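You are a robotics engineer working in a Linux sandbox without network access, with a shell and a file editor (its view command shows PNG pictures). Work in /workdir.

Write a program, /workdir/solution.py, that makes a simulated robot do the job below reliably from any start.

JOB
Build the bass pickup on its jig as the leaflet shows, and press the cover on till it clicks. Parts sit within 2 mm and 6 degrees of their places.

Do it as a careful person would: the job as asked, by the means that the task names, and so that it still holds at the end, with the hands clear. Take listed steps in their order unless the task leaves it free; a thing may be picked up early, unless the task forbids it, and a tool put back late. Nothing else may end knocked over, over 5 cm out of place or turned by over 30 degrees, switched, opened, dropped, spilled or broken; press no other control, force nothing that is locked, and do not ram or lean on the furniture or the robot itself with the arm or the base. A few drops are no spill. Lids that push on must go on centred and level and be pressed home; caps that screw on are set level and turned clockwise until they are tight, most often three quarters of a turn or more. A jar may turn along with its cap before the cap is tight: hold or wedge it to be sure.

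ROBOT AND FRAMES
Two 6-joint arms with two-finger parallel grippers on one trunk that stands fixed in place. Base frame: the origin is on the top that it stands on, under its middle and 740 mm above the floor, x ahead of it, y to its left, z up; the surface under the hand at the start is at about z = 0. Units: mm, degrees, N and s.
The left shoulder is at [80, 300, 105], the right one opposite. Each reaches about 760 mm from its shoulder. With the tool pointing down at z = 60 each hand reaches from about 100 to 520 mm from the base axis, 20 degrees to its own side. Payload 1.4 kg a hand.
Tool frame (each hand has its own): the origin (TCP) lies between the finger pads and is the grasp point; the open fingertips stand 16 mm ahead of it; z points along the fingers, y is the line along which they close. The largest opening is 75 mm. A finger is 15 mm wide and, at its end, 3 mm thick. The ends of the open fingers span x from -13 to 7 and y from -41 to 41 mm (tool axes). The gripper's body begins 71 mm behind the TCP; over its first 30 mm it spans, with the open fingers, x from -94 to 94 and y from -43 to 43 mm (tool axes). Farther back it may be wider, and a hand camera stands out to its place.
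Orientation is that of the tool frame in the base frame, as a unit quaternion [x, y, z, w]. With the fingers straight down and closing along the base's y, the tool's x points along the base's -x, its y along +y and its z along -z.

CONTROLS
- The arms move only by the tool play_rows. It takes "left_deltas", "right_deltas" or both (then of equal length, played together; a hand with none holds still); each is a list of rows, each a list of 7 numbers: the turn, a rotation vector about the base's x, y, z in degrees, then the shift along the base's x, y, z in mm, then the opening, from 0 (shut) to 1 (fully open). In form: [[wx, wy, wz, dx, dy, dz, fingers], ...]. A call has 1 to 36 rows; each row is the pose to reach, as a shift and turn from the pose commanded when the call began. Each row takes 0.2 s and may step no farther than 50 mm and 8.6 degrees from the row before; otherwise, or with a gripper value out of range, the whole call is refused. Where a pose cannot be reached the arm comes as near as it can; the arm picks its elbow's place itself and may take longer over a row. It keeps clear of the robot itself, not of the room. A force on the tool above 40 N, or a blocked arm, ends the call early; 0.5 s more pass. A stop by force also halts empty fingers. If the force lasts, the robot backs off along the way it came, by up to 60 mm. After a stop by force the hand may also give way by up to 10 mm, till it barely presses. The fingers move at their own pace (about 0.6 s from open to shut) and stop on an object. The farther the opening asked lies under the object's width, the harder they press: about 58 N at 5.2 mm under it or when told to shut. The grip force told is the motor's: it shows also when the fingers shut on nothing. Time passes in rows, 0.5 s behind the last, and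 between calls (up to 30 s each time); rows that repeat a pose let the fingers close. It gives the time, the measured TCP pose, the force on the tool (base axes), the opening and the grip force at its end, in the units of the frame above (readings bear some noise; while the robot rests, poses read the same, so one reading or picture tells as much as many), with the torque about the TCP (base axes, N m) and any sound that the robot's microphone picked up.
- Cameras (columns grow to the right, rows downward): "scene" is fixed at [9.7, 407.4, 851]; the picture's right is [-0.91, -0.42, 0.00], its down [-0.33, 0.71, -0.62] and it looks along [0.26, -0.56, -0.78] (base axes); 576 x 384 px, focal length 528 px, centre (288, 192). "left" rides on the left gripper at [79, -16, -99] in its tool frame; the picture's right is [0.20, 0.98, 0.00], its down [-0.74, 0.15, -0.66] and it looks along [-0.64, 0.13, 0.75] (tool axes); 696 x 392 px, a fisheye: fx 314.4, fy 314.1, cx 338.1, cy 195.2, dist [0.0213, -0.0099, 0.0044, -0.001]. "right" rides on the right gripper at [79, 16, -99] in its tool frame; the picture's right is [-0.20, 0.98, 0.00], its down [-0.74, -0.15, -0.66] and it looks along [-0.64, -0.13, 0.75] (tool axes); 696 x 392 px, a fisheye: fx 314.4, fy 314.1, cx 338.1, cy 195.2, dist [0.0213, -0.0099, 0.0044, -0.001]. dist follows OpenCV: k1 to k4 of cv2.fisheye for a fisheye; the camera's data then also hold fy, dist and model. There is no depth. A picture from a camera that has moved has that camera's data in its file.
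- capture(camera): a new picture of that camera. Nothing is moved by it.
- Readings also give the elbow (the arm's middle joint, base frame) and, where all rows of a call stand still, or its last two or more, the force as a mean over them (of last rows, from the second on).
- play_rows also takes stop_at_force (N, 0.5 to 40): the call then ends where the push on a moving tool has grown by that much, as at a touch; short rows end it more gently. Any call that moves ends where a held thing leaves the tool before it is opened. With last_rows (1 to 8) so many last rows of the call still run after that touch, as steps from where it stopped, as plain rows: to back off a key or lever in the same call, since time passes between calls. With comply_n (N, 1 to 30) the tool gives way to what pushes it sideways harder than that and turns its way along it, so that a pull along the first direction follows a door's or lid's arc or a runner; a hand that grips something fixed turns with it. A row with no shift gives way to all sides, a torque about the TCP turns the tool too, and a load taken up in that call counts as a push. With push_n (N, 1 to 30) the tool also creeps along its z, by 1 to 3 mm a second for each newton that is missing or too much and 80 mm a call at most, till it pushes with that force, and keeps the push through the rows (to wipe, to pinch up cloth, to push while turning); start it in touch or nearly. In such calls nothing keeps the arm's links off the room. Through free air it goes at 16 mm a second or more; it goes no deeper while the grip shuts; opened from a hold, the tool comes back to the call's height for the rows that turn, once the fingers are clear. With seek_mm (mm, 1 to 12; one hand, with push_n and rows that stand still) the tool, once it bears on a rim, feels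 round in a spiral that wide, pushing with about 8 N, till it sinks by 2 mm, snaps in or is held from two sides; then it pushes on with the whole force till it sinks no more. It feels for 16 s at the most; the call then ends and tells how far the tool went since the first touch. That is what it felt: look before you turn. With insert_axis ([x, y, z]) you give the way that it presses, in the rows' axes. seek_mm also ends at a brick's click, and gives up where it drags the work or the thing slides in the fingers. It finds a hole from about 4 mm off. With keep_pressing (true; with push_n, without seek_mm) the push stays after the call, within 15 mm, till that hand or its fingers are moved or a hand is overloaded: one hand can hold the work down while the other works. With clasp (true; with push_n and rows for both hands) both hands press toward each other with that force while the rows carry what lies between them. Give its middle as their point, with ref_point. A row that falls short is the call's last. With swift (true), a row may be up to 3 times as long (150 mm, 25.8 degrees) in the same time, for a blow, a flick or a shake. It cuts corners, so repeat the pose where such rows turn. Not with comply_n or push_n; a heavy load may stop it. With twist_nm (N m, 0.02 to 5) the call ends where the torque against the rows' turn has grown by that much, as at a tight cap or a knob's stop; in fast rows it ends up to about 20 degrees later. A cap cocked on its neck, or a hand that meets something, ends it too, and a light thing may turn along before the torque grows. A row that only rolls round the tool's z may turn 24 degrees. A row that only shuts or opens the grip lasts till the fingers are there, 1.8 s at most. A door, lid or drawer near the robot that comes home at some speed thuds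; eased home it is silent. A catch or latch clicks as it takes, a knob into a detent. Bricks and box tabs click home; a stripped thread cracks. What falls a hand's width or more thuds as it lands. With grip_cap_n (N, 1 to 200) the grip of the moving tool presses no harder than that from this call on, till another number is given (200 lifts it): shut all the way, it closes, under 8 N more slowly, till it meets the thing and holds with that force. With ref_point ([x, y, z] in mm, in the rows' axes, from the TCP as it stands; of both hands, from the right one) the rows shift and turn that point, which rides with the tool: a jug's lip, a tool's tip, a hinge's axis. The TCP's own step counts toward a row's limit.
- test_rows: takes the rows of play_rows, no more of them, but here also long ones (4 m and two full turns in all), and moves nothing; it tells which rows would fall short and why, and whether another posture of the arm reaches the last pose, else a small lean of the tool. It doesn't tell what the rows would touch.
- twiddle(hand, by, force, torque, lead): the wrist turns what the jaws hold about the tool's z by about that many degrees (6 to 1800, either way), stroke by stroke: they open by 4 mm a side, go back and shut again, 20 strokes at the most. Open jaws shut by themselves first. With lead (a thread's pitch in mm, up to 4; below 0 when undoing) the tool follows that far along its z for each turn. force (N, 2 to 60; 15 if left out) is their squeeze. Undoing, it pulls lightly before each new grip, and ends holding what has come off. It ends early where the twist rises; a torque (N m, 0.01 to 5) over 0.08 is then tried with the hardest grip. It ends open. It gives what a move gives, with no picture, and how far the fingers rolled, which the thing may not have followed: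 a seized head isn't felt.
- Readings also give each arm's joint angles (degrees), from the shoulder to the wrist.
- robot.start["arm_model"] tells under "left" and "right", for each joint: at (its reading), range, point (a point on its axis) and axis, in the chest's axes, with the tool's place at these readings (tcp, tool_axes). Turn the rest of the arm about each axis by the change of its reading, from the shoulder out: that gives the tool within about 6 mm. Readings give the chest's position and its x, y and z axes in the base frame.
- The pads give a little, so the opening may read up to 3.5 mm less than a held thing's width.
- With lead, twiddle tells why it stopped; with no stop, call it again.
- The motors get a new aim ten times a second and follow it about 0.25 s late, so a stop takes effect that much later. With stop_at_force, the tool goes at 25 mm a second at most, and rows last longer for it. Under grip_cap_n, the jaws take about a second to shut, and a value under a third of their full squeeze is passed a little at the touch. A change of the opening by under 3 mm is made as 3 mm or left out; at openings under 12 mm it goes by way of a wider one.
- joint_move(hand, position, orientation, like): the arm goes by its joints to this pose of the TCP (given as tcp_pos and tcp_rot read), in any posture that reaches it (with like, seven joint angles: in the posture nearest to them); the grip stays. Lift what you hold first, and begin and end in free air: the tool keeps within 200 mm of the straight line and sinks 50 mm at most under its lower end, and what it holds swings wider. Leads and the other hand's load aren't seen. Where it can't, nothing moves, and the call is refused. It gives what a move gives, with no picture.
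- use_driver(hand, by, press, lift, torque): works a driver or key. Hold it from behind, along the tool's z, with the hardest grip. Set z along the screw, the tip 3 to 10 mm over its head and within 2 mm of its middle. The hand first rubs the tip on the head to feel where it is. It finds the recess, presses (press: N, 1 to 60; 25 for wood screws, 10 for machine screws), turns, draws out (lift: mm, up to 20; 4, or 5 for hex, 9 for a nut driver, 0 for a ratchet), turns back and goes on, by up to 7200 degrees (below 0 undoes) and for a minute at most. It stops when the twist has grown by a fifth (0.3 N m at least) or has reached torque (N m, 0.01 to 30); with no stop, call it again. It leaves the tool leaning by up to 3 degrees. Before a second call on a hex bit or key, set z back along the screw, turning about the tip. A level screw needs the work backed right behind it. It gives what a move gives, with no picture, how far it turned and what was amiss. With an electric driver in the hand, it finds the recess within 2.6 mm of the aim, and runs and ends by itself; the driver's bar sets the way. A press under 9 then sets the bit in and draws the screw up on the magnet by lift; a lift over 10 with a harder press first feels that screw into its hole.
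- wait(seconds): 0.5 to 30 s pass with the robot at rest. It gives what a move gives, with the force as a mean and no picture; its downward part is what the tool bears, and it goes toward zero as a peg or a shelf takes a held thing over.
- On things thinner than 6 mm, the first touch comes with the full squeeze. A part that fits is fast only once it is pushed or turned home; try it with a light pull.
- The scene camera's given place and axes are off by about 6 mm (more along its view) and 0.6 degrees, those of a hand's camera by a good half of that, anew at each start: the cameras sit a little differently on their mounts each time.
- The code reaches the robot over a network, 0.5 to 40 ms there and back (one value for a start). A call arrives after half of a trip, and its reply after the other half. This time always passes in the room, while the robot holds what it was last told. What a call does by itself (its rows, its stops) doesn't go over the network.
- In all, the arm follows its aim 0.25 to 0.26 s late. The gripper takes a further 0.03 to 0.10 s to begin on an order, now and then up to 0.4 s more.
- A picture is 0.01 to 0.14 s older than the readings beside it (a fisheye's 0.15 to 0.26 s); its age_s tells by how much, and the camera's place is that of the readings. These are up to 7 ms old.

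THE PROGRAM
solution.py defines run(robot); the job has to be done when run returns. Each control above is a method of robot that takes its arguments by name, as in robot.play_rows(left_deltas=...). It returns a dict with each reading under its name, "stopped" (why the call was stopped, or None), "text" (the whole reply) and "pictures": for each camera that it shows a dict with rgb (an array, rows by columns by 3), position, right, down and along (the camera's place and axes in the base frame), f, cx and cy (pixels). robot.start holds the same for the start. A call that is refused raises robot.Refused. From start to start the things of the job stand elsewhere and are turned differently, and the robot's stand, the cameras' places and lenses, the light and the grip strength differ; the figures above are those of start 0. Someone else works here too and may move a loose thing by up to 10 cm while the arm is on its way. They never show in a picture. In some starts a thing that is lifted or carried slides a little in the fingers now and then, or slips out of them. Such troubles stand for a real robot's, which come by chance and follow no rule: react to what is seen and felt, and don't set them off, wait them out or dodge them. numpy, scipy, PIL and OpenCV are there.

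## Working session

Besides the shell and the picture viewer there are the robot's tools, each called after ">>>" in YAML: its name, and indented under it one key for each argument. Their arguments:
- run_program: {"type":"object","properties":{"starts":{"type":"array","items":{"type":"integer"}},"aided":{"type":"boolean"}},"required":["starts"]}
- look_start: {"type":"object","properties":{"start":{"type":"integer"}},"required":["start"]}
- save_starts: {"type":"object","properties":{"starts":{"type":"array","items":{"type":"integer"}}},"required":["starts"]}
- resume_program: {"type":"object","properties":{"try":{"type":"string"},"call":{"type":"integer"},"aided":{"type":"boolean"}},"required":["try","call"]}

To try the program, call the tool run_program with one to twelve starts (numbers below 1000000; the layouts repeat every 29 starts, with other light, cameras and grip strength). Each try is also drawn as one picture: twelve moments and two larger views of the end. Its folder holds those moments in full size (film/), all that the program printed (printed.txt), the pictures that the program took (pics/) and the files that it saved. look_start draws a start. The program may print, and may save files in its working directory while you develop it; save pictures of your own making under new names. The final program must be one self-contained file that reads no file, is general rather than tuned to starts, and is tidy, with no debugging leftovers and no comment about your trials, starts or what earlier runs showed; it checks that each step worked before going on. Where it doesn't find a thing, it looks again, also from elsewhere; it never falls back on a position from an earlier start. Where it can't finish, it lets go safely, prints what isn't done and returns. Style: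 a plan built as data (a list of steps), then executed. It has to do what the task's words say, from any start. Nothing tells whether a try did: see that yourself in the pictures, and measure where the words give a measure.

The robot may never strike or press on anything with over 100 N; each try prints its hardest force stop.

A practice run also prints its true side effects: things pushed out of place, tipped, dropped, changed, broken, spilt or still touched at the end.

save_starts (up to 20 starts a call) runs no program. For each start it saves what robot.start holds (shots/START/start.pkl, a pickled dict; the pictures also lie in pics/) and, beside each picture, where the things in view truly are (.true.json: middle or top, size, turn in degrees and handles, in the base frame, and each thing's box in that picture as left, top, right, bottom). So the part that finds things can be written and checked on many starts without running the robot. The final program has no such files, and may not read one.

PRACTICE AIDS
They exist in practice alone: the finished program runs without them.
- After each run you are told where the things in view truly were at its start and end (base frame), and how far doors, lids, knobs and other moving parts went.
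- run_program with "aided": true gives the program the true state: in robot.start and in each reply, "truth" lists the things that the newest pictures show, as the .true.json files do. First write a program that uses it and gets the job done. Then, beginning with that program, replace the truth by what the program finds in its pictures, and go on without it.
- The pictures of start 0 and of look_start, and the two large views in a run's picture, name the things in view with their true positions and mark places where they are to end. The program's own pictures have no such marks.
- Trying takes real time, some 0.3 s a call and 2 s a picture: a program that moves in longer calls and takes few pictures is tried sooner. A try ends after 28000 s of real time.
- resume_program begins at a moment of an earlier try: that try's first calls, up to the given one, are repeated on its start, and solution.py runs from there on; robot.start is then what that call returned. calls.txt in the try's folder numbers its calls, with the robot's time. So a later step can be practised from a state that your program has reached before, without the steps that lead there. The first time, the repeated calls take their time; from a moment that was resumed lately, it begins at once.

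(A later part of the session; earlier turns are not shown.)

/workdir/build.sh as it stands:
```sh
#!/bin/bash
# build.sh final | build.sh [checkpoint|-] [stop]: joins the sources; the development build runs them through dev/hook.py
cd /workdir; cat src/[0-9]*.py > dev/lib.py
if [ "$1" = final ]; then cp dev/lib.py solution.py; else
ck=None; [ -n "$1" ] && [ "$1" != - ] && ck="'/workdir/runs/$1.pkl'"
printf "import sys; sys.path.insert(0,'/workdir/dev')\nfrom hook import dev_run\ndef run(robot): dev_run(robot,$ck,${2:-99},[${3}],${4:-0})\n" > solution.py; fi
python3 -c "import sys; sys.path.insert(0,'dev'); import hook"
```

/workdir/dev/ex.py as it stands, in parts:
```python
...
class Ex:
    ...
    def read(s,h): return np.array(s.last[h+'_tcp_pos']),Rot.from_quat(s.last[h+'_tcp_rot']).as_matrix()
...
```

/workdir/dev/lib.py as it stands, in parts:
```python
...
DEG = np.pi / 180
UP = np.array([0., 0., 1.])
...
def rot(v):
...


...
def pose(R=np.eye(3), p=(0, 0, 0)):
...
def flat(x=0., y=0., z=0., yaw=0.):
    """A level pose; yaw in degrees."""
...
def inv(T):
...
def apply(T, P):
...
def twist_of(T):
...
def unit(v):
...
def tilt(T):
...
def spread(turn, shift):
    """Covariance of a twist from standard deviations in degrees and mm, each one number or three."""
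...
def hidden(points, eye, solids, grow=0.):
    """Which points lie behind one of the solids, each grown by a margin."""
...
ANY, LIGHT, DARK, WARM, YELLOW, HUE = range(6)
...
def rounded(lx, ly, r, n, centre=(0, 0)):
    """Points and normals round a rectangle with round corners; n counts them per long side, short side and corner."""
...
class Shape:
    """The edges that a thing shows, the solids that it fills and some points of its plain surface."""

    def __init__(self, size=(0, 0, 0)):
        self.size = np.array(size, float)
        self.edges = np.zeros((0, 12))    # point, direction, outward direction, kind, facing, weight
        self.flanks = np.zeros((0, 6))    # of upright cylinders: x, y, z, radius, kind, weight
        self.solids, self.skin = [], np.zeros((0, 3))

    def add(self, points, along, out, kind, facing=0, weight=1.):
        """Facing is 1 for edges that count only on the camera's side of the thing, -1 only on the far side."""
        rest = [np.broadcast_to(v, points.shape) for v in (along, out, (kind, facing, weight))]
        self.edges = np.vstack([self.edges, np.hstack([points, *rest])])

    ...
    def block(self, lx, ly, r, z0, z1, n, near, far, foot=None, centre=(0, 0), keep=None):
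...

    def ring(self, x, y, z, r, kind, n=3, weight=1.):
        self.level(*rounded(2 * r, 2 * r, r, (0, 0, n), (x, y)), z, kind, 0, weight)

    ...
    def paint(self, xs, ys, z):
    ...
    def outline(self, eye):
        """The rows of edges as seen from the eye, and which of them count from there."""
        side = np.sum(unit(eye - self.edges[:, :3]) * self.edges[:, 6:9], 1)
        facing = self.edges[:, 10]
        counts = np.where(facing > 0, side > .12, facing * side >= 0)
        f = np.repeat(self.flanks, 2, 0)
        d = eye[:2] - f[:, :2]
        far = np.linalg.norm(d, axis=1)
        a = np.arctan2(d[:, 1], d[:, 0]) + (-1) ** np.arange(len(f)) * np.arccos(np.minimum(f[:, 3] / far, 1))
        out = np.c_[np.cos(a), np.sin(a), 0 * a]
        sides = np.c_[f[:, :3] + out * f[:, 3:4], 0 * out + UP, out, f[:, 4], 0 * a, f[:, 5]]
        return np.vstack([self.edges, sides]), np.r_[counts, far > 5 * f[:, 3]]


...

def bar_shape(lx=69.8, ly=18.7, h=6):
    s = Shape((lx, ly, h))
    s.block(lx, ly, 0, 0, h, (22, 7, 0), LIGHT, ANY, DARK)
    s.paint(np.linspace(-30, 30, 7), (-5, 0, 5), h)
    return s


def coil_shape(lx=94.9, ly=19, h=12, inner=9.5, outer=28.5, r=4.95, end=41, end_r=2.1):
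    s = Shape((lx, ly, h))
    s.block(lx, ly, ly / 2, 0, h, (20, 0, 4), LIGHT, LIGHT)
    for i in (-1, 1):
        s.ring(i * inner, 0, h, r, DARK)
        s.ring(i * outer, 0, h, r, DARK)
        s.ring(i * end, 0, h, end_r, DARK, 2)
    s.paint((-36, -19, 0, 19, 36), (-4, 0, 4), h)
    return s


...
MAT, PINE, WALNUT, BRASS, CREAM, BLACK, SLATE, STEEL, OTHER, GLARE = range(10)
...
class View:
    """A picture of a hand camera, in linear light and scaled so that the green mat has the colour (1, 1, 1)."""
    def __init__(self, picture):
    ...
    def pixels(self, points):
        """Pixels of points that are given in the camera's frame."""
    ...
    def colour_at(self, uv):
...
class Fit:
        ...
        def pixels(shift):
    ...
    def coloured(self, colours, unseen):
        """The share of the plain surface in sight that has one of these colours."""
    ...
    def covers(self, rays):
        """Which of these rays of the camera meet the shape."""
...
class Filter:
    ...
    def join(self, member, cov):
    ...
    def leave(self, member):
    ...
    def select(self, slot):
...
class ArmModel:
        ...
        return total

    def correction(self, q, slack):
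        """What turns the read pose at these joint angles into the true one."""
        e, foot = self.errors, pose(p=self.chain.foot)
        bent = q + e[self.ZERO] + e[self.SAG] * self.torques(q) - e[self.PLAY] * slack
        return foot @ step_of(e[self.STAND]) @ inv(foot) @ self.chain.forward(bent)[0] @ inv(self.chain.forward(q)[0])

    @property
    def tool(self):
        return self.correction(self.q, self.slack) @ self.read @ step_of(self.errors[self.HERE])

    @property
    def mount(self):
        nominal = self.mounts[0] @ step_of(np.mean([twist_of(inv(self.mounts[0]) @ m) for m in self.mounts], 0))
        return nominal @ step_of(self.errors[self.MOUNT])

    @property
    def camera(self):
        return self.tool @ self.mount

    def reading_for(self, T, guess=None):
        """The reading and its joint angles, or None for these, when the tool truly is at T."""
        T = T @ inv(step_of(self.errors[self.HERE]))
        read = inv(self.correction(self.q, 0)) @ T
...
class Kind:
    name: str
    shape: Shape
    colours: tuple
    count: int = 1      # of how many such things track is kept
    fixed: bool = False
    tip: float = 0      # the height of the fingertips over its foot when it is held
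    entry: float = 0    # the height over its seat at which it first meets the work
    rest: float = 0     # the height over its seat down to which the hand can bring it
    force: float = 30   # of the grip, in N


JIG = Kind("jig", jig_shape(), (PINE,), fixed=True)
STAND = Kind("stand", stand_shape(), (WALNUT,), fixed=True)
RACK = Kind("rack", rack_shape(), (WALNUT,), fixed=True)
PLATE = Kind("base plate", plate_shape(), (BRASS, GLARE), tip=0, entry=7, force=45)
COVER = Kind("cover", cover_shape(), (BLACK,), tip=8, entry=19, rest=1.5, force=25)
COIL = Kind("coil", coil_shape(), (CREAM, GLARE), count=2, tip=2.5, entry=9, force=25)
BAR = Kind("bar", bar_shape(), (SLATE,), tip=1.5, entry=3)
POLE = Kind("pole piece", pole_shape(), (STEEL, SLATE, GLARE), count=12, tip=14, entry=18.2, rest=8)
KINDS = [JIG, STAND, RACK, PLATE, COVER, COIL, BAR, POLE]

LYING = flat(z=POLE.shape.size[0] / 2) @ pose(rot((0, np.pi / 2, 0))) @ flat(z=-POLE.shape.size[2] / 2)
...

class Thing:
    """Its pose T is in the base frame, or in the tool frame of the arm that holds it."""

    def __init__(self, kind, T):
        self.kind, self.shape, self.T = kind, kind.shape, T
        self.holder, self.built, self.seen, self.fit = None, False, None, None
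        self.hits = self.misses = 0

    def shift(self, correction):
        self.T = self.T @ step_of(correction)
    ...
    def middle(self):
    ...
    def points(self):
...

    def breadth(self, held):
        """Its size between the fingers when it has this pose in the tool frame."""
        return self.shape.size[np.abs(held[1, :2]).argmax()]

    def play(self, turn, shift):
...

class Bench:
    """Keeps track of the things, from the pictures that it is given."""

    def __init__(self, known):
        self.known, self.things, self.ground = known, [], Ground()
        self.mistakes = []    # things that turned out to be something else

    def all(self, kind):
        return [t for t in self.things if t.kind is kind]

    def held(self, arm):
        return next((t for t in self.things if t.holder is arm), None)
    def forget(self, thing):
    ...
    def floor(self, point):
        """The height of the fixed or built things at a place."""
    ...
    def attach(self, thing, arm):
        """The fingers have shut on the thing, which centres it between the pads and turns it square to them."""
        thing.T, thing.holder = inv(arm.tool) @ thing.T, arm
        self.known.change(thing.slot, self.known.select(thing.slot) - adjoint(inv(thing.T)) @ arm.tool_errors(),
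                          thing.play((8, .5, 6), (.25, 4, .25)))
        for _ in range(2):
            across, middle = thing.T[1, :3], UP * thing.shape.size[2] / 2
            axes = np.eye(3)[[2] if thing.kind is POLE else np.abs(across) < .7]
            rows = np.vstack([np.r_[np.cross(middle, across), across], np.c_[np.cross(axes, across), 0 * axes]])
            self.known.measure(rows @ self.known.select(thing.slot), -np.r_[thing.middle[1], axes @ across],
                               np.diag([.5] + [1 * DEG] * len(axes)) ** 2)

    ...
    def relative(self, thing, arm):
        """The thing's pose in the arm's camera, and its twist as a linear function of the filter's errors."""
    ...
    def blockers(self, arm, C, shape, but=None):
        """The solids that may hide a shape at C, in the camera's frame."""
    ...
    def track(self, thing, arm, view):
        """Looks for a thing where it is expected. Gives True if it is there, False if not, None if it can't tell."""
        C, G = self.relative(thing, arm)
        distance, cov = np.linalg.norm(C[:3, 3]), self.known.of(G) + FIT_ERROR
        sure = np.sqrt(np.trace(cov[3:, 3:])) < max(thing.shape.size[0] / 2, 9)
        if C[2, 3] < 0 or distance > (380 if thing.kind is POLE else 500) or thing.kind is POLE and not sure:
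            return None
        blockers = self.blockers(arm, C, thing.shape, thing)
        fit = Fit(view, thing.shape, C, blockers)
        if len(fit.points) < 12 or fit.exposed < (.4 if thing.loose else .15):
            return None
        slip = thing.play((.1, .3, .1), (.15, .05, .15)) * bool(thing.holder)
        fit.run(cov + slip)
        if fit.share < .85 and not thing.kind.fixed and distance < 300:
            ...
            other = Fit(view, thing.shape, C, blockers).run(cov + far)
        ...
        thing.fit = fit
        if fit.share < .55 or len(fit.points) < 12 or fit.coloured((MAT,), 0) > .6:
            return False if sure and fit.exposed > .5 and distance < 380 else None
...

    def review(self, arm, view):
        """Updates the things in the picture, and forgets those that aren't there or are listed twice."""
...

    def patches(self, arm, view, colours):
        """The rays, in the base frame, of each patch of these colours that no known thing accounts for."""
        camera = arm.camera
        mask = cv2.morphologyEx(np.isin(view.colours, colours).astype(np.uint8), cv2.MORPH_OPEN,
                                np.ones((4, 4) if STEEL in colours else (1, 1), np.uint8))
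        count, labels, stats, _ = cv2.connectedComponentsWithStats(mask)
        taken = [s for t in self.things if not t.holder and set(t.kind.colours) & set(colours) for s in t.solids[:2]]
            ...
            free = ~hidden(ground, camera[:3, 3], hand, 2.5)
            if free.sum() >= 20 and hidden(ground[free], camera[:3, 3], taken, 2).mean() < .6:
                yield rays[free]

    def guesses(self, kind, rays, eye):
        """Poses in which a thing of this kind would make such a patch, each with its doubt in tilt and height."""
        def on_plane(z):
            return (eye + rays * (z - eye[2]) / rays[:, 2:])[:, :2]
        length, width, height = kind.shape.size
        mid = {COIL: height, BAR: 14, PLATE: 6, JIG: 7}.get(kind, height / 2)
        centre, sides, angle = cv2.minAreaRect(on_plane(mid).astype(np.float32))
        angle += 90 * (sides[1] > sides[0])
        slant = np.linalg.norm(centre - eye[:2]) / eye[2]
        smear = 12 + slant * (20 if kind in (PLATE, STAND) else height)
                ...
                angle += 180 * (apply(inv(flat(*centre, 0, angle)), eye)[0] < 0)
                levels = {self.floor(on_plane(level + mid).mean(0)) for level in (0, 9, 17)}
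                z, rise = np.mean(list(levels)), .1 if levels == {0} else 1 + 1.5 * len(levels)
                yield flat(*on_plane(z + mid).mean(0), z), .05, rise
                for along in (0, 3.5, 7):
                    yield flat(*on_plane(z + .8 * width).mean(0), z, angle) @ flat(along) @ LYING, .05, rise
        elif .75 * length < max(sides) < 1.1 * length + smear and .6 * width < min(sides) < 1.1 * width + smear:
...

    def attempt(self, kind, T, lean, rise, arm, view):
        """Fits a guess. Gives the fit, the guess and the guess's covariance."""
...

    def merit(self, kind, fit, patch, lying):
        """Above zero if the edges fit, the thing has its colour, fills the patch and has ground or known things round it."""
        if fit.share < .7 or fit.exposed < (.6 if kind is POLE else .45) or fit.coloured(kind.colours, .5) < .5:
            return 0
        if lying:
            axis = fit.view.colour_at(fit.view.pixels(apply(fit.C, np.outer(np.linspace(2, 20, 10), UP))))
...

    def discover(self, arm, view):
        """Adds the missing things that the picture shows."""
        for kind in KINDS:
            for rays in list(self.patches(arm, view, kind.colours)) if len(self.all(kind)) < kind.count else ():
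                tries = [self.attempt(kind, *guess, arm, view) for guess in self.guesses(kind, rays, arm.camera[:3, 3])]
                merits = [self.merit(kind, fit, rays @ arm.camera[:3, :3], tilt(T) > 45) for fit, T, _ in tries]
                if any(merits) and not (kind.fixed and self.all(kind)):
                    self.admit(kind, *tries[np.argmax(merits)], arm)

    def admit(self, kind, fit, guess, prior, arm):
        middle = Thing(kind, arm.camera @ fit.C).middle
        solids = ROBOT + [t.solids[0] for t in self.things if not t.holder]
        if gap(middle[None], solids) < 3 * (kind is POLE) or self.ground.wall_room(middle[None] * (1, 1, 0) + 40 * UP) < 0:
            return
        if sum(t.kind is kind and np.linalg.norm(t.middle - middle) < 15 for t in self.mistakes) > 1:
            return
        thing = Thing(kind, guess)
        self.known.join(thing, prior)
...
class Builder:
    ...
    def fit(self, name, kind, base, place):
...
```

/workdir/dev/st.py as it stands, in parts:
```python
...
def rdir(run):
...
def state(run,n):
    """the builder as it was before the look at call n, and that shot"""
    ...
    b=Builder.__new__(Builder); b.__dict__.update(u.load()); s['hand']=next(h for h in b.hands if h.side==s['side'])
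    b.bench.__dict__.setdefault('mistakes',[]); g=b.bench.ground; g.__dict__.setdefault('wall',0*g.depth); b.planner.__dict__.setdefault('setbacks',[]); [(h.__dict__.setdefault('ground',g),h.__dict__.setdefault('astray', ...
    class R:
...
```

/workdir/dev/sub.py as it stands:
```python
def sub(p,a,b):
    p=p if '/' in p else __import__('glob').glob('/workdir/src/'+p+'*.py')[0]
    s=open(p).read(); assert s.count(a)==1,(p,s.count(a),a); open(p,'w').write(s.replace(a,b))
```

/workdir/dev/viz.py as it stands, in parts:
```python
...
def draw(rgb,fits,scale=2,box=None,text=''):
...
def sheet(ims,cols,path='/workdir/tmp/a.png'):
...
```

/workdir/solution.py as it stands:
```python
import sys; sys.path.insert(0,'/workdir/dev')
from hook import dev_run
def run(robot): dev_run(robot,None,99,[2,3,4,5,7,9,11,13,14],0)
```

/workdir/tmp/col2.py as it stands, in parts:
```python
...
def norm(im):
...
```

View /workdir/tmp/a.png

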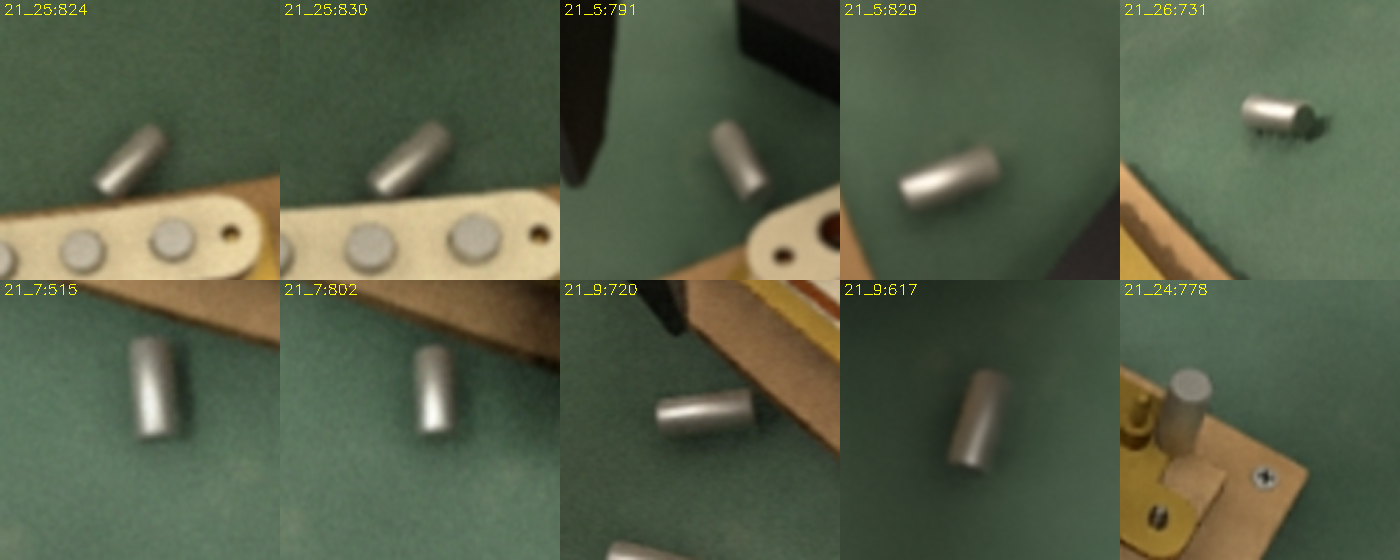

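```bash
cd /workdir && cat dev/pd.py | head -30; cat > tmp/q.py <<'E'
import sys; sys.path.insert(0,'dev')
from st import *
def why(run,n,p,kind=POLE):
    b,s=state(run,n); h=s['hand']; v=View(s['pic']); B=b.bench; h.mounts.append(inv(h.read)@v.given); B.review(h,v); eye=h.camera[:3,3]; d=unit(np.array(p)-eye)
    print(run,n,len(B.all(kind)),'known')
    for rays in B.patches(h,v,kind.colours):
        if (rays@d).max()<np.cos(.03): continue
        for g in B.guesses(kind,rays,eye):
            f,T,_=B.attempt(kind,*g,h,v); ax=v.colour_at(v.pixels(apply(f.C,np.outer(np.linspace(2,20,10),UP))))
            print('  ',len(rays),round(tilt(T)),'share %.2f exp %.2f col %.2f fill %.2f merit %.2f'%(f.share,f.exposed,f.coloured(kind.colours,.5),f.covers(rays@h.camera[:3,:3]).mean(),B.merit(kind,f,rays@h.camera[:3,:3],tilt(T)>45)),ax)
why('21_5',791,(392,79,5)); why('21_5',829,(392,79,5)); why('21_26',731,(408,185,5))
ims=[]
for run,n,p in (('21_24',615,(434,-35,9)),('21_27',225,(267,-51,9)),('21_12',511,(322,291,35)),('21_3',126,(326,178,14)),('21_12',127,(371,451,13))):
    b,s=state(run,n); h=s['hand']; v=View(s['pic']); uv=v.pixels(apply(inv(h.camera),np.array([p],float)))[0]
    P=np.vstack([PAL,(255,255,255)]).astype(np.uint8); ims.append(cv2.resize(cv2.getRectSubPix(P[v.colours],(200,200),tuple(map(float,uv.round()+.5)))[::-1,::-1],None,fx=1.4,fy=1.4,interpolation=0))
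sheet(ims,5)
E
python3 tmp/q.py
```

```text
# pd.py run n,n [kind]: what discovery makes of a shot
from st import *
run=sys.argv[1]; kind=getattr(lib,sys.argv[3]) if len(sys.argv)>3 else POLE
for n in map(int,sys.argv[2].split(',')):
  b,s=state(run,n); h=s['hand']; v=View(s['pic']); h.mounts.append(inv(h.read)@v.given)
  for t in list(b.bench.things):
    if t.kind is kind and (t.loose or kind.fixed): b.bench.forget(t)
  b.bench.review(h,v); fits=[]
  for rays in list(b.bench.patches(h,v,kind.colours)):
    eye=h.camera[:3,3]; g=(eye-rays*eye[2]/rays[:,2:])[:,:2]; G=list(b.bench.guesses(kind,rays,eye)); out=[]; best=0
    for guess in G:
        f,T,_=b.bench.attempt(kind,*guess,h,v); t=Thing(kind,h.camera@f.C); patch=rays@h.camera[:3,:3]; m=b.bench.merit(kind,f,patch); best=max(best,f.share+f.covers(patch).mean(),m*2)
        out.append('%d,%d,%d t%.0f s%.2f e%.1f c%.1f f%.2f%s'%(*t.middle,tilt(t.T),f.share,f.exposed,f.coloured(kind.colours,.5),f.covers(patch).mean(),' OK' if m else '')); fits.append(f)
    if kind is not POLE and len(rays)>100 or best>1.6 and g.mean(0)[0]<600 or best>2: print(n,len(rays),g.mean(0).round(),np.round(cv2.minAreaRect(g.astype(np.float32))[1]),' | '.join(out))
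sheet([draw(s['pic']['rgb'],fits,1.4),cv2.resize(PAL[v.colours],None,fx=1.4,fy=1.4,interpolation=0)[::-1,::-1]],1)
21_5 791 7 known
   420 0 share 0.56 exp 1.00 col 1.00 fill 0.87 merit 0.00 [7 7 7 7 7 7 7 7 7 7]
   420 90 share 0.70 exp 1.00 col 1.00 fill 0.96 merit 0.00 [7 7 7 7 7 7 7 7 7 7]
   420 90 share 0.70 exp 1.00 col 1.00 fill 0.96 merit 0.00 [7 7 7 7 7 7 7 7 7 7]
   420 90 share 0.70 exp 1.00 col 1.00 fill 0.96 merit 0.00 [7 7 7 7 7 7 7 7 7 7]
21_5 829 7 known
   287 0 share 0.46 exp 1.00 col 1.00 fill 0.46 merit 0.00 [0 0 0 0 7 7 7 7 7 7]
   287 90 share 0.54 exp 1.00 col 1.00 fill 0.74 merit 0.00 [7 7 7 7 7 7 7 7 7 7]
   287 90 share 0.54 exp 1.00 col 1.00 fill 0.74 merit 0.00 [7 7 7 7 7 7 7 7 7 7]
   287 90 share 0.68 exp 1.00 col 0.00 fill 0.39 merit 0.00 [7 7 7 7 0 0 0 0 0 0]
21_26 731 7 known
```

View /workdir/tmp/a.png

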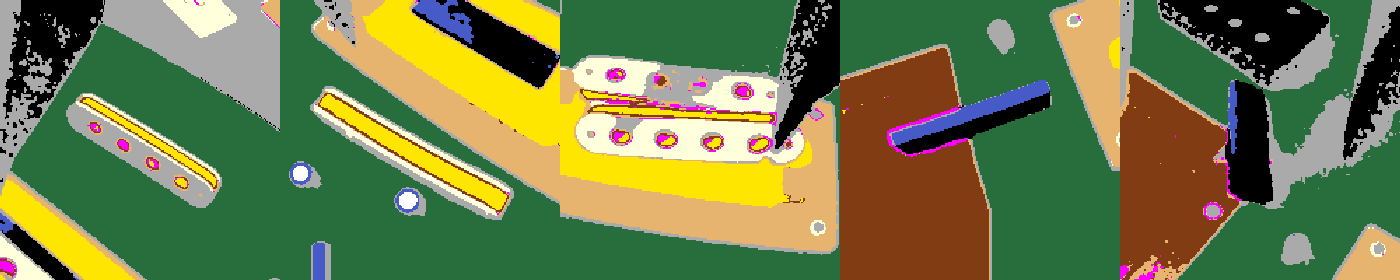

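```bash
cd /workdir && cat > tmp/q2.py <<'E'
import sys; sys.path.insert(0,'dev')
from st import *
ims=[]
for run,n,p in (('21_5',791,(392,79,5)),('21_5',829,(392,79,5)),('21_25',824,(379,179,5)),('21_7',515,(270,-149,5)),('21_9',617,(239,26,5)),('21_9',720,(270,47,5)),('21_26',731,(408,185,5)),('21_3',650,(401,14,5))):
    b,s=state(run,n); h=s['hand']; v=View(s['pic']); B=b.bench; h.mounts.append(inv(h.read)@v.given)
    for t in B.all(POLE):
        if np.linalg.norm(t.middle-p)<20: B.forget(t)
    B.review(h,v); eye=h.camera[:3,3]; d=unit(np.array(p)-eye); F=[]
    for rays in B.patches(h,v,POLE.colours):
        if (rays@d).max()>np.cos(.06): F+=[B.attempt(POLE,*g,h,v)[0] for g in B.guesses(POLE,rays,eye) if tilt(g[0])>45]
    if not F: continue
    f=max(F,key=lambda f:f.share*(f.coloured(POLE.colours,0)>.5)); uv=v.pixels(apply(f.C,f.points)); c=(v.size-1-uv.mean(0)).round()
    ims.append(draw(s['pic']['rgb'],[f],6,(c[0]-27,c[1]-27,54,54),f'{run} {f.share:.2f}'))
sheet(ims,4)
E
python3 tmp/q2.py
```

```text
(no output)
```

View /workdir/tmp/a.png

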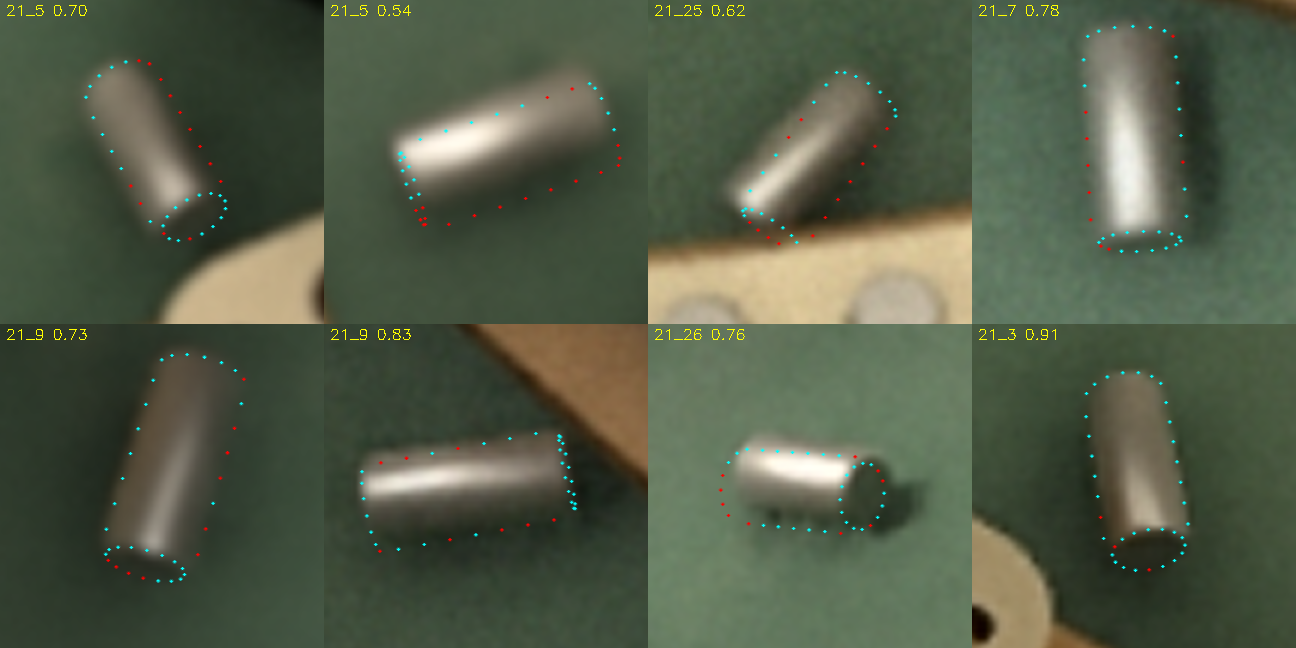

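```bash
cd /workdir && cat > tmp/q3.py <<'E'
import sys; sys.path.insert(0,'dev')
from st import *
from multiprocessing import Pool
def one(d):
    run=d[6:8]+'_'+d.split('start')[1]; out=[]; lines=open(d+'/dev.txt').read().split('\n')
    for i,l in enumerate(lines):
        if ' SEATED' in l and 'NOT' not in l:
            n=int(l.split()[0])
            if not os.path.exists(f'{d}/s{n:03d}.pkl'): continue
            b,s=state(run,n); B=b.bench
            if 'second coil' not in b.work or B.all(COVER) and B.all(COVER)[0].built: continue
            h=s['hand']; v=View(s['pic']); h.mounts.append(inv(h.read)@v.given); B.review(h,v)
            for c in ('first coil','second coil'):
                for x in (-28.5,-9.5,9.5,28.5):
                    T=b.work[c].T@flat(x,0,-6.4); full=[t for t in B.all(POLE) if t.built and np.linalg.norm(t.T[:2,3]-T[:2,3])<4]
                    t=full[0] if full else Thing(POLE,T)
                    if not full: B.known.join(t,np.eye(6))
                    B.tie(t,b.work[c],flat(x,0,-6.4),spread(.3,(.2,.2,2)))
                    C,G=B.relative(t,h); f=Fit(v,t.shape,C,B.blockers(h,C,t.shape,t))
                    if len(f.points)>=12 and f.exposed>=.15:
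                        f.run(B.known.of(G)+FIT_ERROR); out.append((bool(full),f.share,f.coloured(POLE.colours,-1),f.coloured(POLE.colours+(CREAM,),-1),twist_of(inv(C)@f.C)[5]))
                    if not full: B.known.leave(t)
    return out
R=np.array(sum(Pool(6).map(one,sorted(glob.glob('runs/020_start*'))),[]),float)
for k in (1,0):
    r=R[R[:,0]==k]; print(k,len(r)); 
    for j,nm in ((1,'share'),(2,'col'),(3,'col+cream'),(4,'dz')): print('  ',nm,np.percentile(r[r[:,2]>=0,j],[0,1,5,25,50,75,95,99,100]).round(2))
    print('  unseen',(r[:,2]<0).mean(),'pass now',((r[:,1]>=.55)&(r[:,4]<1.5)).mean(),'pass with colour',((r[:,1]>=.55)&(r[:,4]<1.5)&(r[:,3]>.6)).mean())
E
nproc; time python3 tmp/q3.py
```

```text
2
1 367
   share [0.57 0.78 0.84 0.93 0.97 1.   1.   1.   1.  ]
   col [0.75 1.   1.   1.   1.   1.   1.   1.   1.  ]
   col+cream [1. 1. 1. 1. 1. 1. 1. 1. 1.]
   dz [-2.55 -1.16 -0.64 -0.15  0.16  0.42  0.82  1.16  1.34]
  unseen 0.07356948228882834 pass now 0.9700272479564033 pass with colour 0.9264305177111717
0 210
   share [0.44 0.44 0.46 0.5  0.56 0.65 0.78 0.84 0.89]
   col [0.   0.   0.   0.   0.   0.   0.   0.25 0.25]
   col+cream [0.   0.   0.   0.   0.   0.   0.   0.25 0.25]
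   dz [-3.02 -2.77 -2.66 -2.44 -2.19 -1.84 -0.93 -0.67 -0.57]
  unseen 0.12380952380952381 pass now 0.5761904761904761 pass with colour 0.0
real	0m19.956s
user	0m37.355s
sys	0m1.410s
```

```bash
cd /workdir && cp -r src src_020 && python3 - <<'E'
import sys; sys.path.insert(0,'dev')
from sub import sub
# ---- shapes
sub('20','''    def __init__(self, size=(0, 0, 0)):
        self.size = np.array(size, float)
''','''    def __init__(self, size=(0, 0, 0), two_faced=False):
        self.size, self.two_faced = np.array(size, float), two_faced
''')
sub('20','''        """Facing is 1 for edges that count only on the camera's side of the thing, -1 only on the far side."""''',
'''        """Facing is 1 for edges that count only on the camera's side, -1 on the far side, 2 if seen from above."""''')
sub('20','''    def ring(self, x, y, z, r, kind, n=3, weight=1.):
        self.level(*rounded(2 * r, 2 * r, r, (0, 0, n), (x, y)), z, kind, 0, weight)''','''    def ring(self, x, y, z, r, kind, n=3, weight=1.):
        self.level(*rounded(2 * r, 2 * r, r, (0, 0, n), (x, y)), z, kind, 2 * self.two_faced, weight)''')
sub('20','''        side = np.sum(unit(eye - self.edges[:, :3]) * self.edges[:, 6:9], 1)
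        facing = self.edges[:, 10]
        counts = np.where(facing > 0, side > .12, facing * side >= 0)
''','''        if self.two_faced and eye[2] < self.size[2] / 2:
            rows, counts = self.outline(eye * (1, 1, -1) + UP * self.size[2])
            rows[:, 2:9:3] = (self.size[2], 0, 0) - rows[:, 2:9:3]
            return rows, counts
        sight, facing = unit(eye - self.edges[:, :3]), self.edges[:, 10]
        side = np.sum(sight * self.edges[:, 6:9], 1)
        counts = np.select([facing == 2, facing == 1], [sight[:, 2] > .35, side > .12], facing * side >= 0)
''')
sub('20','''def bar_shape(lx=69.8, ly=18.7, h=6):
    s = Shape((lx, ly, h))
    s.block(lx, ly, 0, 0, h, (22, 7, 0), LIGHT, ANY, DARK)
    s.paint(np.linspace(-30, 30, 7), (-5, 0, 5), h)
''','''def bar_shape(fallen=False, lx=69.8, ly=18.7, h=6):
    s = Shape((lx, ly, h), fallen)
    s.block(lx, ly, 0, 0, h, (22, 7, 0), *((ANY, ANY, ANY) if fallen else (LIGHT, ANY, DARK)))
    s.paint(np.linspace(-30, 30, 7), (-5, 0, 5), h / 2 if fallen else h)
''')
sub('20','''def coil_shape(lx=94.9, ly=19, h=12, inner=9.5, outer=28.5, r=4.95, end=41, end_r=2.1):
    s = Shape((lx, ly, h))
    s.block(lx, ly, ly / 2, 0, h, (20, 0, 4), LIGHT, LIGHT)
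''','''def coil_shape(fallen=False, lx=94.9, ly=19, h=12, inner=9.5, outer=28.5, r=4.95, end=41, end_r=2.1):
    s = Shape((lx, ly, h), fallen)
    s.block(lx, ly, ly / 2, 0, h, (20, 0, 4), *((ANY, ANY, ANY) if fallen else (LIGHT, LIGHT)))
''')
sub('20',"s.paint((-36, -19, 0, 19, 36), (-4, 0, 4), h)","s.paint((-36, -19, 0, 19, 36), (-4, 0, 4), h / 2 if fallen else h)")
# ---- bench
sub('50','''    force: float = 30   # of the grip, in N
''','''    force: float = 30   # of the grip, in N
    fallen: object = None    # the kind that stands for it when it has fallen and lies any way up
''')
sub('50','''COIL = Kind("coil", coil_shape(), (CREAM, GLARE), count=2, tip=2.5, entry=9, force=25)
BAR = Kind("bar", bar_shape(), (SLATE,), tip=1.5, entry=3)
''','''FALLEN_COIL = Kind("fallen coil", coil_shape(fallen=True), (CREAM, GLARE, STEEL, BRASS), count=0, force=25)
FALLEN_BAR = Kind("fallen bar", bar_shape(fallen=True), (SLATE, BLACK), count=0)
COIL = Kind("coil", coil_shape(), (CREAM, GLARE), count=2, tip=2.5, entry=9, force=25, fallen=FALLEN_COIL)
BAR = Kind("bar", bar_shape(), (SLATE,), tip=1.5, entry=3, fallen=FALLEN_BAR)
''')
sub('50',"KINDS = [JIG, STAND, RACK, PLATE, COVER, COIL, BAR, POLE]","KINDS = [JIG, STAND, RACK, PLATE, COVER, COIL, BAR, POLE, FALLEN_COIL, FALLEN_BAR]")
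sub('50','''    def breadth(self, held):
        """Its size between the fingers when it has this pose in the tool frame."""
        return self.shape.size[np.abs(held[1, :2]).argmax()]
''','''    @property
    def fallen(self):
        return self.shape.two_faced

    def breadth(self, held):
        """Its size between the fingers when it has this pose in the tool frame."""
        across = np.abs(held[1, :3])
        return across[1:] @ self.shape.size[1:] if self.fallen else self.shape.size[across.argmax()]
''')
sub('50','''class Thing:
''','''def resting(shape, R):
    """The pose of a shape that is turned by R and has its middle over the origin and its lowest corner at zero."""
    return pose(R, UP * (np.abs(R[2]) @ shape.size) / 2) @ flat(z=-shape.size[2] / 2)


class Thing:
''')
sub('50','''        self.mistakes = []    # things that turned out to be something else

    def all(self, kind):
        return [t for t in self.things if t.kind is kind]
''','''        self.mistakes = []    # things that turned out to be something else
        self.lost = []        # the kinds that had to be searched for, and so may have fallen

    def all(self, *kinds):
        return [t for t in self.things if t.kind in kinds]
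''')
sub('50',"axes = np.eye(3)[[2] if thing.kind is POLE else np.abs(across) < .7]","axes = np.eye(3)[[2] if thing.kind is POLE and abs(across[2]) < .7 else np.abs(across) < .7]")
sub('50',"        if fit.share < .55 or len(fit.points) < 12","        if fit.share < (.45 if thing.lying else .55) or len(fit.points) < 12")
sub('50','''    def patches(self, arm, view, colours):
        """The rays, in the base frame, of each patch of these colours that no known thing accounts for."""
        camera = arm.camera
        mask = cv2.morphologyEx(np.isin(view.colours, colours).astype(np.uint8), cv2.MORPH_OPEN,
                                np.ones((4, 4) if STEEL in colours else (1, 1), np.uint8))
''','''    def unexplained(self, arm, view):
        """The colours of the picture, with the known things painted over where they show their own."""
        colours = view.colours.copy()
        for thing in (t for t in self.things if not t.holder):
            ahead, inside = apply(inv(arm.camera), thing.points), np.zeros_like(colours)
            if ahead[:, 2].min() > 0:
                cv2.fillConvexPoly(inside, cv2.convexHull(view.pixels(ahead).round().astype(np.int32)), 1)
                own = np.isin(colours, (thing.kind.fallen or thing.kind).colours)
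                colours[own & (cv2.dilate(inside, np.ones((5, 5), np.uint8)) > 0)] = MAT
        return colours

    def patches(self, arm, view, colours, trimmed=False):
        """The rays, in the base frame, of each patch of these colours that no known thing accounts for."""
        camera, mask = arm.camera, np.isin(self.unexplained(arm, view) if trimmed else view.colours, colours)
        mask = cv2.morphologyEx(mask.astype(np.uint8), cv2.MORPH_OPEN, np.ones((4 if STEEL in colours else 1,) * 2, np.uint8))
''')
sub('50','''            if free.sum() >= 20 and hidden(ground[free], camera[:3, 3], taken, 2).mean() < .6:''',
'''            if free.sum() >= 20 and (trimmed or hidden(ground[free], camera[:3, 3], taken, 2).mean() < .6):''')
sub('50','''        def on_plane(z):
            return (eye + rays * (z - eye[2]) / rays[:, 2:])[:, :2]
        length, width, height = kind.shape.size
        mid = {COIL: height, BAR: 14, PLATE: 6, JIG: 7}.get(kind, height / 2)
        centre, sides, angle = cv2.minAreaRect(on_plane(mid).astype(np.float32))
        angle += 90 * (sides[1] > sides[0])
''','''        length, width, height = kind.shape.size
        mid = {COIL: height, BAR: 14, PLATE: 6, JIG: 7}.get(kind, height / 2)
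        centre, sides, angle = box_round(on_plane(rays, eye, mid))
''')
sub('50',"on_plane(level + mid)","on_plane(rays, eye, level + mid)")
sub('50',"on_plane(z + mid)","on_plane(rays, eye, z + mid)")
sub('50',"yield flat(*on_plane(z + .8 * width).mean(0), z, angle) @ flat(along) @ LYING, .05, rise","yield flat(*on_plane(rays, eye, z + .8 * width).mean(0), z, angle) @ flat(along) @ LYING, .05, rise")
sub('50','''    def attempt(self, kind, T''','''    def tumbles(self, kind, rays, eye):
        """Like guesses, for a part that has fallen and may lean on something."""
        length, width, height = kind.shape.size
        centre, sides, _ = box_round(on_plane(rays, eye, 18))
        if not (.7 * length < max(sides) < 1.7 * length and 4 < min(sides) < width + height + 22):
            return
        rolls = (0, -40, 40, -80, 80) if kind.shape.two_faced else (0, -18, 18)
        levels = {0, self.floor(box_round(on_plane(rays, eye, 28))[0]), self.floor(centre)}
        for level, roll, pitch in itertools.product(levels, rolls, (0, -17, 17)):
            T = flat(z=level) @ resting(kind.shape, rot((0, pitch * DEG, 0)) @ rot((roll * DEG, 0, 0)))
            centre, _, angle = box_round(on_plane(rays, eye, Thing(kind, T).middle[2]))
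            if np.linalg.norm(np.r_[centre, 0] - eye) < 330:
                yield flat(*centre, 0, angle) @ T, 9, 6

    def attempt(self, kind, T''')
sub('50','''class Bench:
''','''def on_plane(rays, eye, z):
    return (eye + rays * (z - eye[2]) / rays[:, 2:])[:, :2]


def box_round(points):
    """The centre and the sides of the smallest rectangle round the points, and the direction of its length."""
    centre, sides, angle = cv2.minAreaRect(points.astype(np.float32))
    return centre, sides, angle + 90 * (sides[1] > sides[0])


class Bench:
''')
sub('50','''        if fit.share < .7 or fit.exposed < (.6 if kind is POLE else .45) or fit.coloured(kind.colours, .5) < .5:
            return 0
''','''        least = .5 if lying and kind in self.lost else .7
        if fit.share < least or fit.exposed < (.6 if kind is POLE else .45) or fit.coloured(kind.colours, .5) < .5:
            return 0
''')
sub('50','''        for kind in KINDS:
            for rays in list(self.patches(arm, view, kind.colours)) if len(self.all(kind)) < kind.count else ():
                tries = [self.attempt(kind, *guess, arm, view) for guess in self.guesses(kind, rays, arm.camera[:3, 3])]
                merits = [self.merit(kind, fit, rays @ arm.camera[:3, :3], tilt(T) > 45) for fit, T, _ in tries]
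                if any(merits) and not (kind.fixed and self.all(kind)):
                    self.admit(kind, *tries[np.argmax(merits)], arm)
''','''        for kind in KINDS:
            if len(self.all(kind)) < kind.count:
                self.detect(kind, self.patches(arm, view, kind.colours), self.guesses, arm, view)
        for kind in self.lost:
            if kind is not POLE and len(self.all(kind, kind.fallen)) < kind.count:
                kind = kind.fallen or kind
                self.detect(kind, self.patches(arm, view, kind.colours, trimmed=True), self.tumbles, arm, view)

    def detect(self, kind, patches, guesses, arm, view):
        for rays in list(patches):
            tries = [self.attempt(kind, *guess, arm, view) for guess in guesses(kind, rays, arm.camera[:3, 3])]
            merits = [self.merit(kind, fit, rays @ arm.camera[:3, :3], kind is POLE and tilt(T) > 45) for fit, T, _ in tries]
            if any(merits) and not (kind.fixed and self.all(kind)):
                self.admit(kind, *tries[np.argmax(merits)], arm)
''')
sub('dev/st.py',"b.bench.__dict__.setdefault('mistakes',[]);","b.bench.__dict__.setdefault('mistakes',[]); b.bench.__dict__.setdefault('lost',[]);")
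E
./build.sh; cat > tmp/fall.py <<'E'
import sys; sys.path.insert(0,'dev')
from st import *
from multiprocessing import Pool
C=[('21_12',127,BAR,(371,451,13),35),('21_3',126,BAR,(326,178,14),91),('21_9',198,BAR,(317,133,18),25),('21_28',133,BAR,(329,-25,28),4),('20_12',95,BAR,(370,387,9),41),
('21_24',394,COIL,(434,-35,9),90),('21_26',333,COIL,(258,107,9),90),('21_27',225,COIL,(267,-51,9),90),('21_12',511,COIL,(322,291,35),66),('21_12',893,COVER,(417,434,15),8),('21_28',1663,COVER,(228,9,17),13),('21_27',713,COVER,(332,-48,42),20),('21_26',60,PLATE,(283,110,20),24),('21_24',139,PLATE,(307,63,31),5)]
def one(c):
    run,n0,kind,p,tl=c; ns=sorted(int(f.split('/s')[-1][:-4]) for f in glob.glob(rdir(run)+'/s*.pkl')); out=f'{run} {kind.name} t{tl}: '
    for n in [n for n in ns if n>=n0][:int(sys.argv[1])]:
        b,s=state(run,n); h=s['hand']; v=View(s['pic']); B=b.bench; h.mounts.append(inv(h.read)@v.given); B.review(h,v); B.lost=[kind]
        for t in B.all(kind):
            if t.loose and np.linalg.norm(t.middle-p)<30: B.forget(t)
        old=list(B.things); t0=time.time(); B.discover(h,v); new=[t for t in B.things if t not in old and t.kind is not POLE]
        vis=v.inside(v.pixels(apply(inv(h.camera),np.array([p],float))))[0] and np.linalg.norm(h.camera[:3,3]-p)<330
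        out+=' | '+('' if vis else '~')+' '.join(f"{'F' if t.fallen else ''}{'' if np.linalg.norm(t.middle-p)<25 else 'FALSE'+str(t.middle.round())}z{t.middle[2]-p[2]:+.0f} t{tilt(t.T):.0f} s{t.fit.share:.2f}" for t in new)+f' {time.time()-t0:.0f}s'
    return out
for o in Pool(2).map(one,C): print(o)
E
time python3 tmp/fall.py 6
```

```text
21_12 bar t35:  | Fz+2 t37 s0.88 1s | Fz-2 t36 s0.92 1s | Fz+0 t37 s0.90 1s | Fz+14 t105 s0.92 1s | Fz+3 t36 s0.80 1s |  1s
21_3 bar t91:  | Fz+2 t91 s0.96 1s |  1s | Fz-0 t90 s0.98 1s | Fz+4 t91 s0.97 1s | Fz+1 t89 s0.96 1s | Fz+4 t89 s0.92 1s
21_9 bar t25:  | Fz+1 t29 s0.90 1s | Fz-1 t27 s0.87 1s |  1s | Fz-10 t40 s0.86 1s |  0s | z+4 t0 s0.81 0s
21_28 bar t4:  | Fz-5 t8 s0.98 1s | Fz+5 t22 s0.92 1s | Fz+2 t5 s0.96 1s | Fz+12 t23 s1.00 1s | Fz+8 t7 s0.94 1s |  0s
20_12 bar t41:  | FFALSE[388. 394. -16.]z-25 t40 s0.88 1s | Fz+2 t23 s0.79 1s |  1s | Fz+8 t24 s0.81 1s | ~ 0s | Fz-2 t8 s0.70 1s
21_24 coil t90:  |  1s |  1s | Fz+5 t80 s0.96 Fz-12 t38 s0.81 2s | ~ 1s | ~ 2s | Fz-2 t84 s0.91 1s
21_26 coil t90:  | ~ 0s | z-3 t0 s1.00 1s | FFALSE[ 71. -10.  22.]z+13 t69 s0.73 1s |  0s |  0s |  1s
21_27 coil t90:  | Fz+11 t103 s0.88 1s | ~ 1s |  1s | ~ 1s |  1s |  1s
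21_12 coil t66:  | Fz+0 t62 s0.99 2s | Fz+0 t62 s0.99 2s | Fz+1 t62 s1.00 3s | Fz+0 t65 s1.00 3s | Fz-1 t57 s1.00 2s | Fz-1 t56 s0.97 3s
21_12 cover t8:  | z+1 t8 s0.85 3s | z+0 t8 s0.92 3s |  3s | z+1 t8 s0.89 2s |  1s |  1s
21_28 cover t13:  | z+0 t13 s0.97 5s | z+0 t13 s0.95 5s |  2s | z+0 t13 s0.97 3s | z+0 t13 s0.85 3s | ~ 3s
21_27 cover t20:  | z+0 t20 s0.97 2s |  1s | z-0 t20 s0.98 2s | z-0 t20 s0.94 3s | z-2 t20 s0.74 1s |  1s
21_26 base plate t24:  | z-7 t24 s0.86 1s | z-8 t24 s0.90 0s |  0s |  0s | FALSE[228.  63.   6.]z-14 t0 s1.00 0s |  0s
21_24 base plate t5:  |  1s | z-8 t6 s0.94 0s |  0s |  0s |  0s |  0s
real	1m6.212s
user	2m7.437s
sys	0m0.833s
```

```bash
cd /workdir && cat > tmp/fall2.py <<'E'
import sys; sys.path.insert(0,'dev')
from st import *
ims=[]
for run,n0,ks,kind,p in (('21_27',225,(0,2,3,4),COIL,(267,-51,9)),('21_24',394,(0,1),COIL,(434,-35,9)),('21_26',333,(3,4),COIL,(258,107,9)),('21_24',139,(0,2),PLATE,(307,63,31))):
    ns=sorted(int(f.split('/s')[-1][:-4]) for f in glob.glob(rdir(run)+'/s*.pkl')); ns=[n for n in ns if n>=n0]
    for k in ks:
        n=ns[k]; b,s=state(run,n); h=s['hand']; v=View(s['pic']); B=b.bench; h.mounts.append(inv(h.read)@v.given); B.review(h,v); B.lost=[kind]; K=kind.fallen or kind; eye=h.camera[:3,3]; d=unit(np.array(p)-eye); F=[]
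        for rays in B.patches(h,v,K.colours,True):
            if (rays@d).max()<np.cos(.1): continue
            tr=[B.attempt(K,*g,h,v)[0] for g in B.tumbles(K,rays,eye)]; print(run,n,len(rays),np.round(box_round(on_plane(rays,eye,18))[1]),len(tr),end=' ')
            if tr:
                f=max(tr,key=lambda f:f.share); F.append(f); pa=rays@h.camera[:3,:3]; print('t%.0f share %.2f exp %.2f col %.2f fill %.2f merit %.2f'%(tilt(h.camera@f.C),f.share,f.exposed,f.coloured(K.colours,.5),f.covers(pa).mean(),B.merit(K,f,pa,False)),end='')
            print()
        c=(v.size-1-v.pixels(apply(inv(h.camera),np.array([p],float)))[0]).round(); c=np.clip(c,90,v.size-90)
        ims.append(draw(s['pic']['rgb'],F,1.6,(c[0]-90,c[1]-90,180,180),f'{run} {n}'))
sheet(ims,5)
E
python3 tmp/fall2.py
```

```text
21_27 225 395 [ 5. 93.] 15 t99 share 0.99 exp 1.00 col 1.00 fill 0.61 merit 0.00
21_27 225 414 [ 7. 89.] 15 t78 share 0.95 exp 0.67 col 0.93 fill 0.91 merit 1.86
21_27 225 321 [ 3. 78.] 0 
21_27 242 251 [42. 25.] 0 
21_27 242 72 [ 5. 31.] 0 
21_27 242 82 [ 9. 45.] 0 
21_27 245 447 [46. 23.] 0 
21_27 245 68 [ 5. 27.] 0 
21_27 245 38 [ 5. 18.] 0 
21_27 248 491 [ 5. 94.] 15 t96 share 0.99 exp 1.00 col 0.20 fill 0.74 merit 0.00
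21_27 248 286 [ 7. 26.] 0 
21_27 248 348 [ 3. 89.] 0 
21_24 394 79 [198.  97.] 0 
21_24 394 302 [ 6. 57.] 0 
21_24 397 30 [184.  67.] 0 
21_24 397 206 [22. 17.] 0 
21_26 354 87 [ 82. 140.] 0 
21_24 139 472 [ 64. 171.] 9 t25 share 0.61 exp 0.31 col 0.95 fill 0.93 merit 0.00
```

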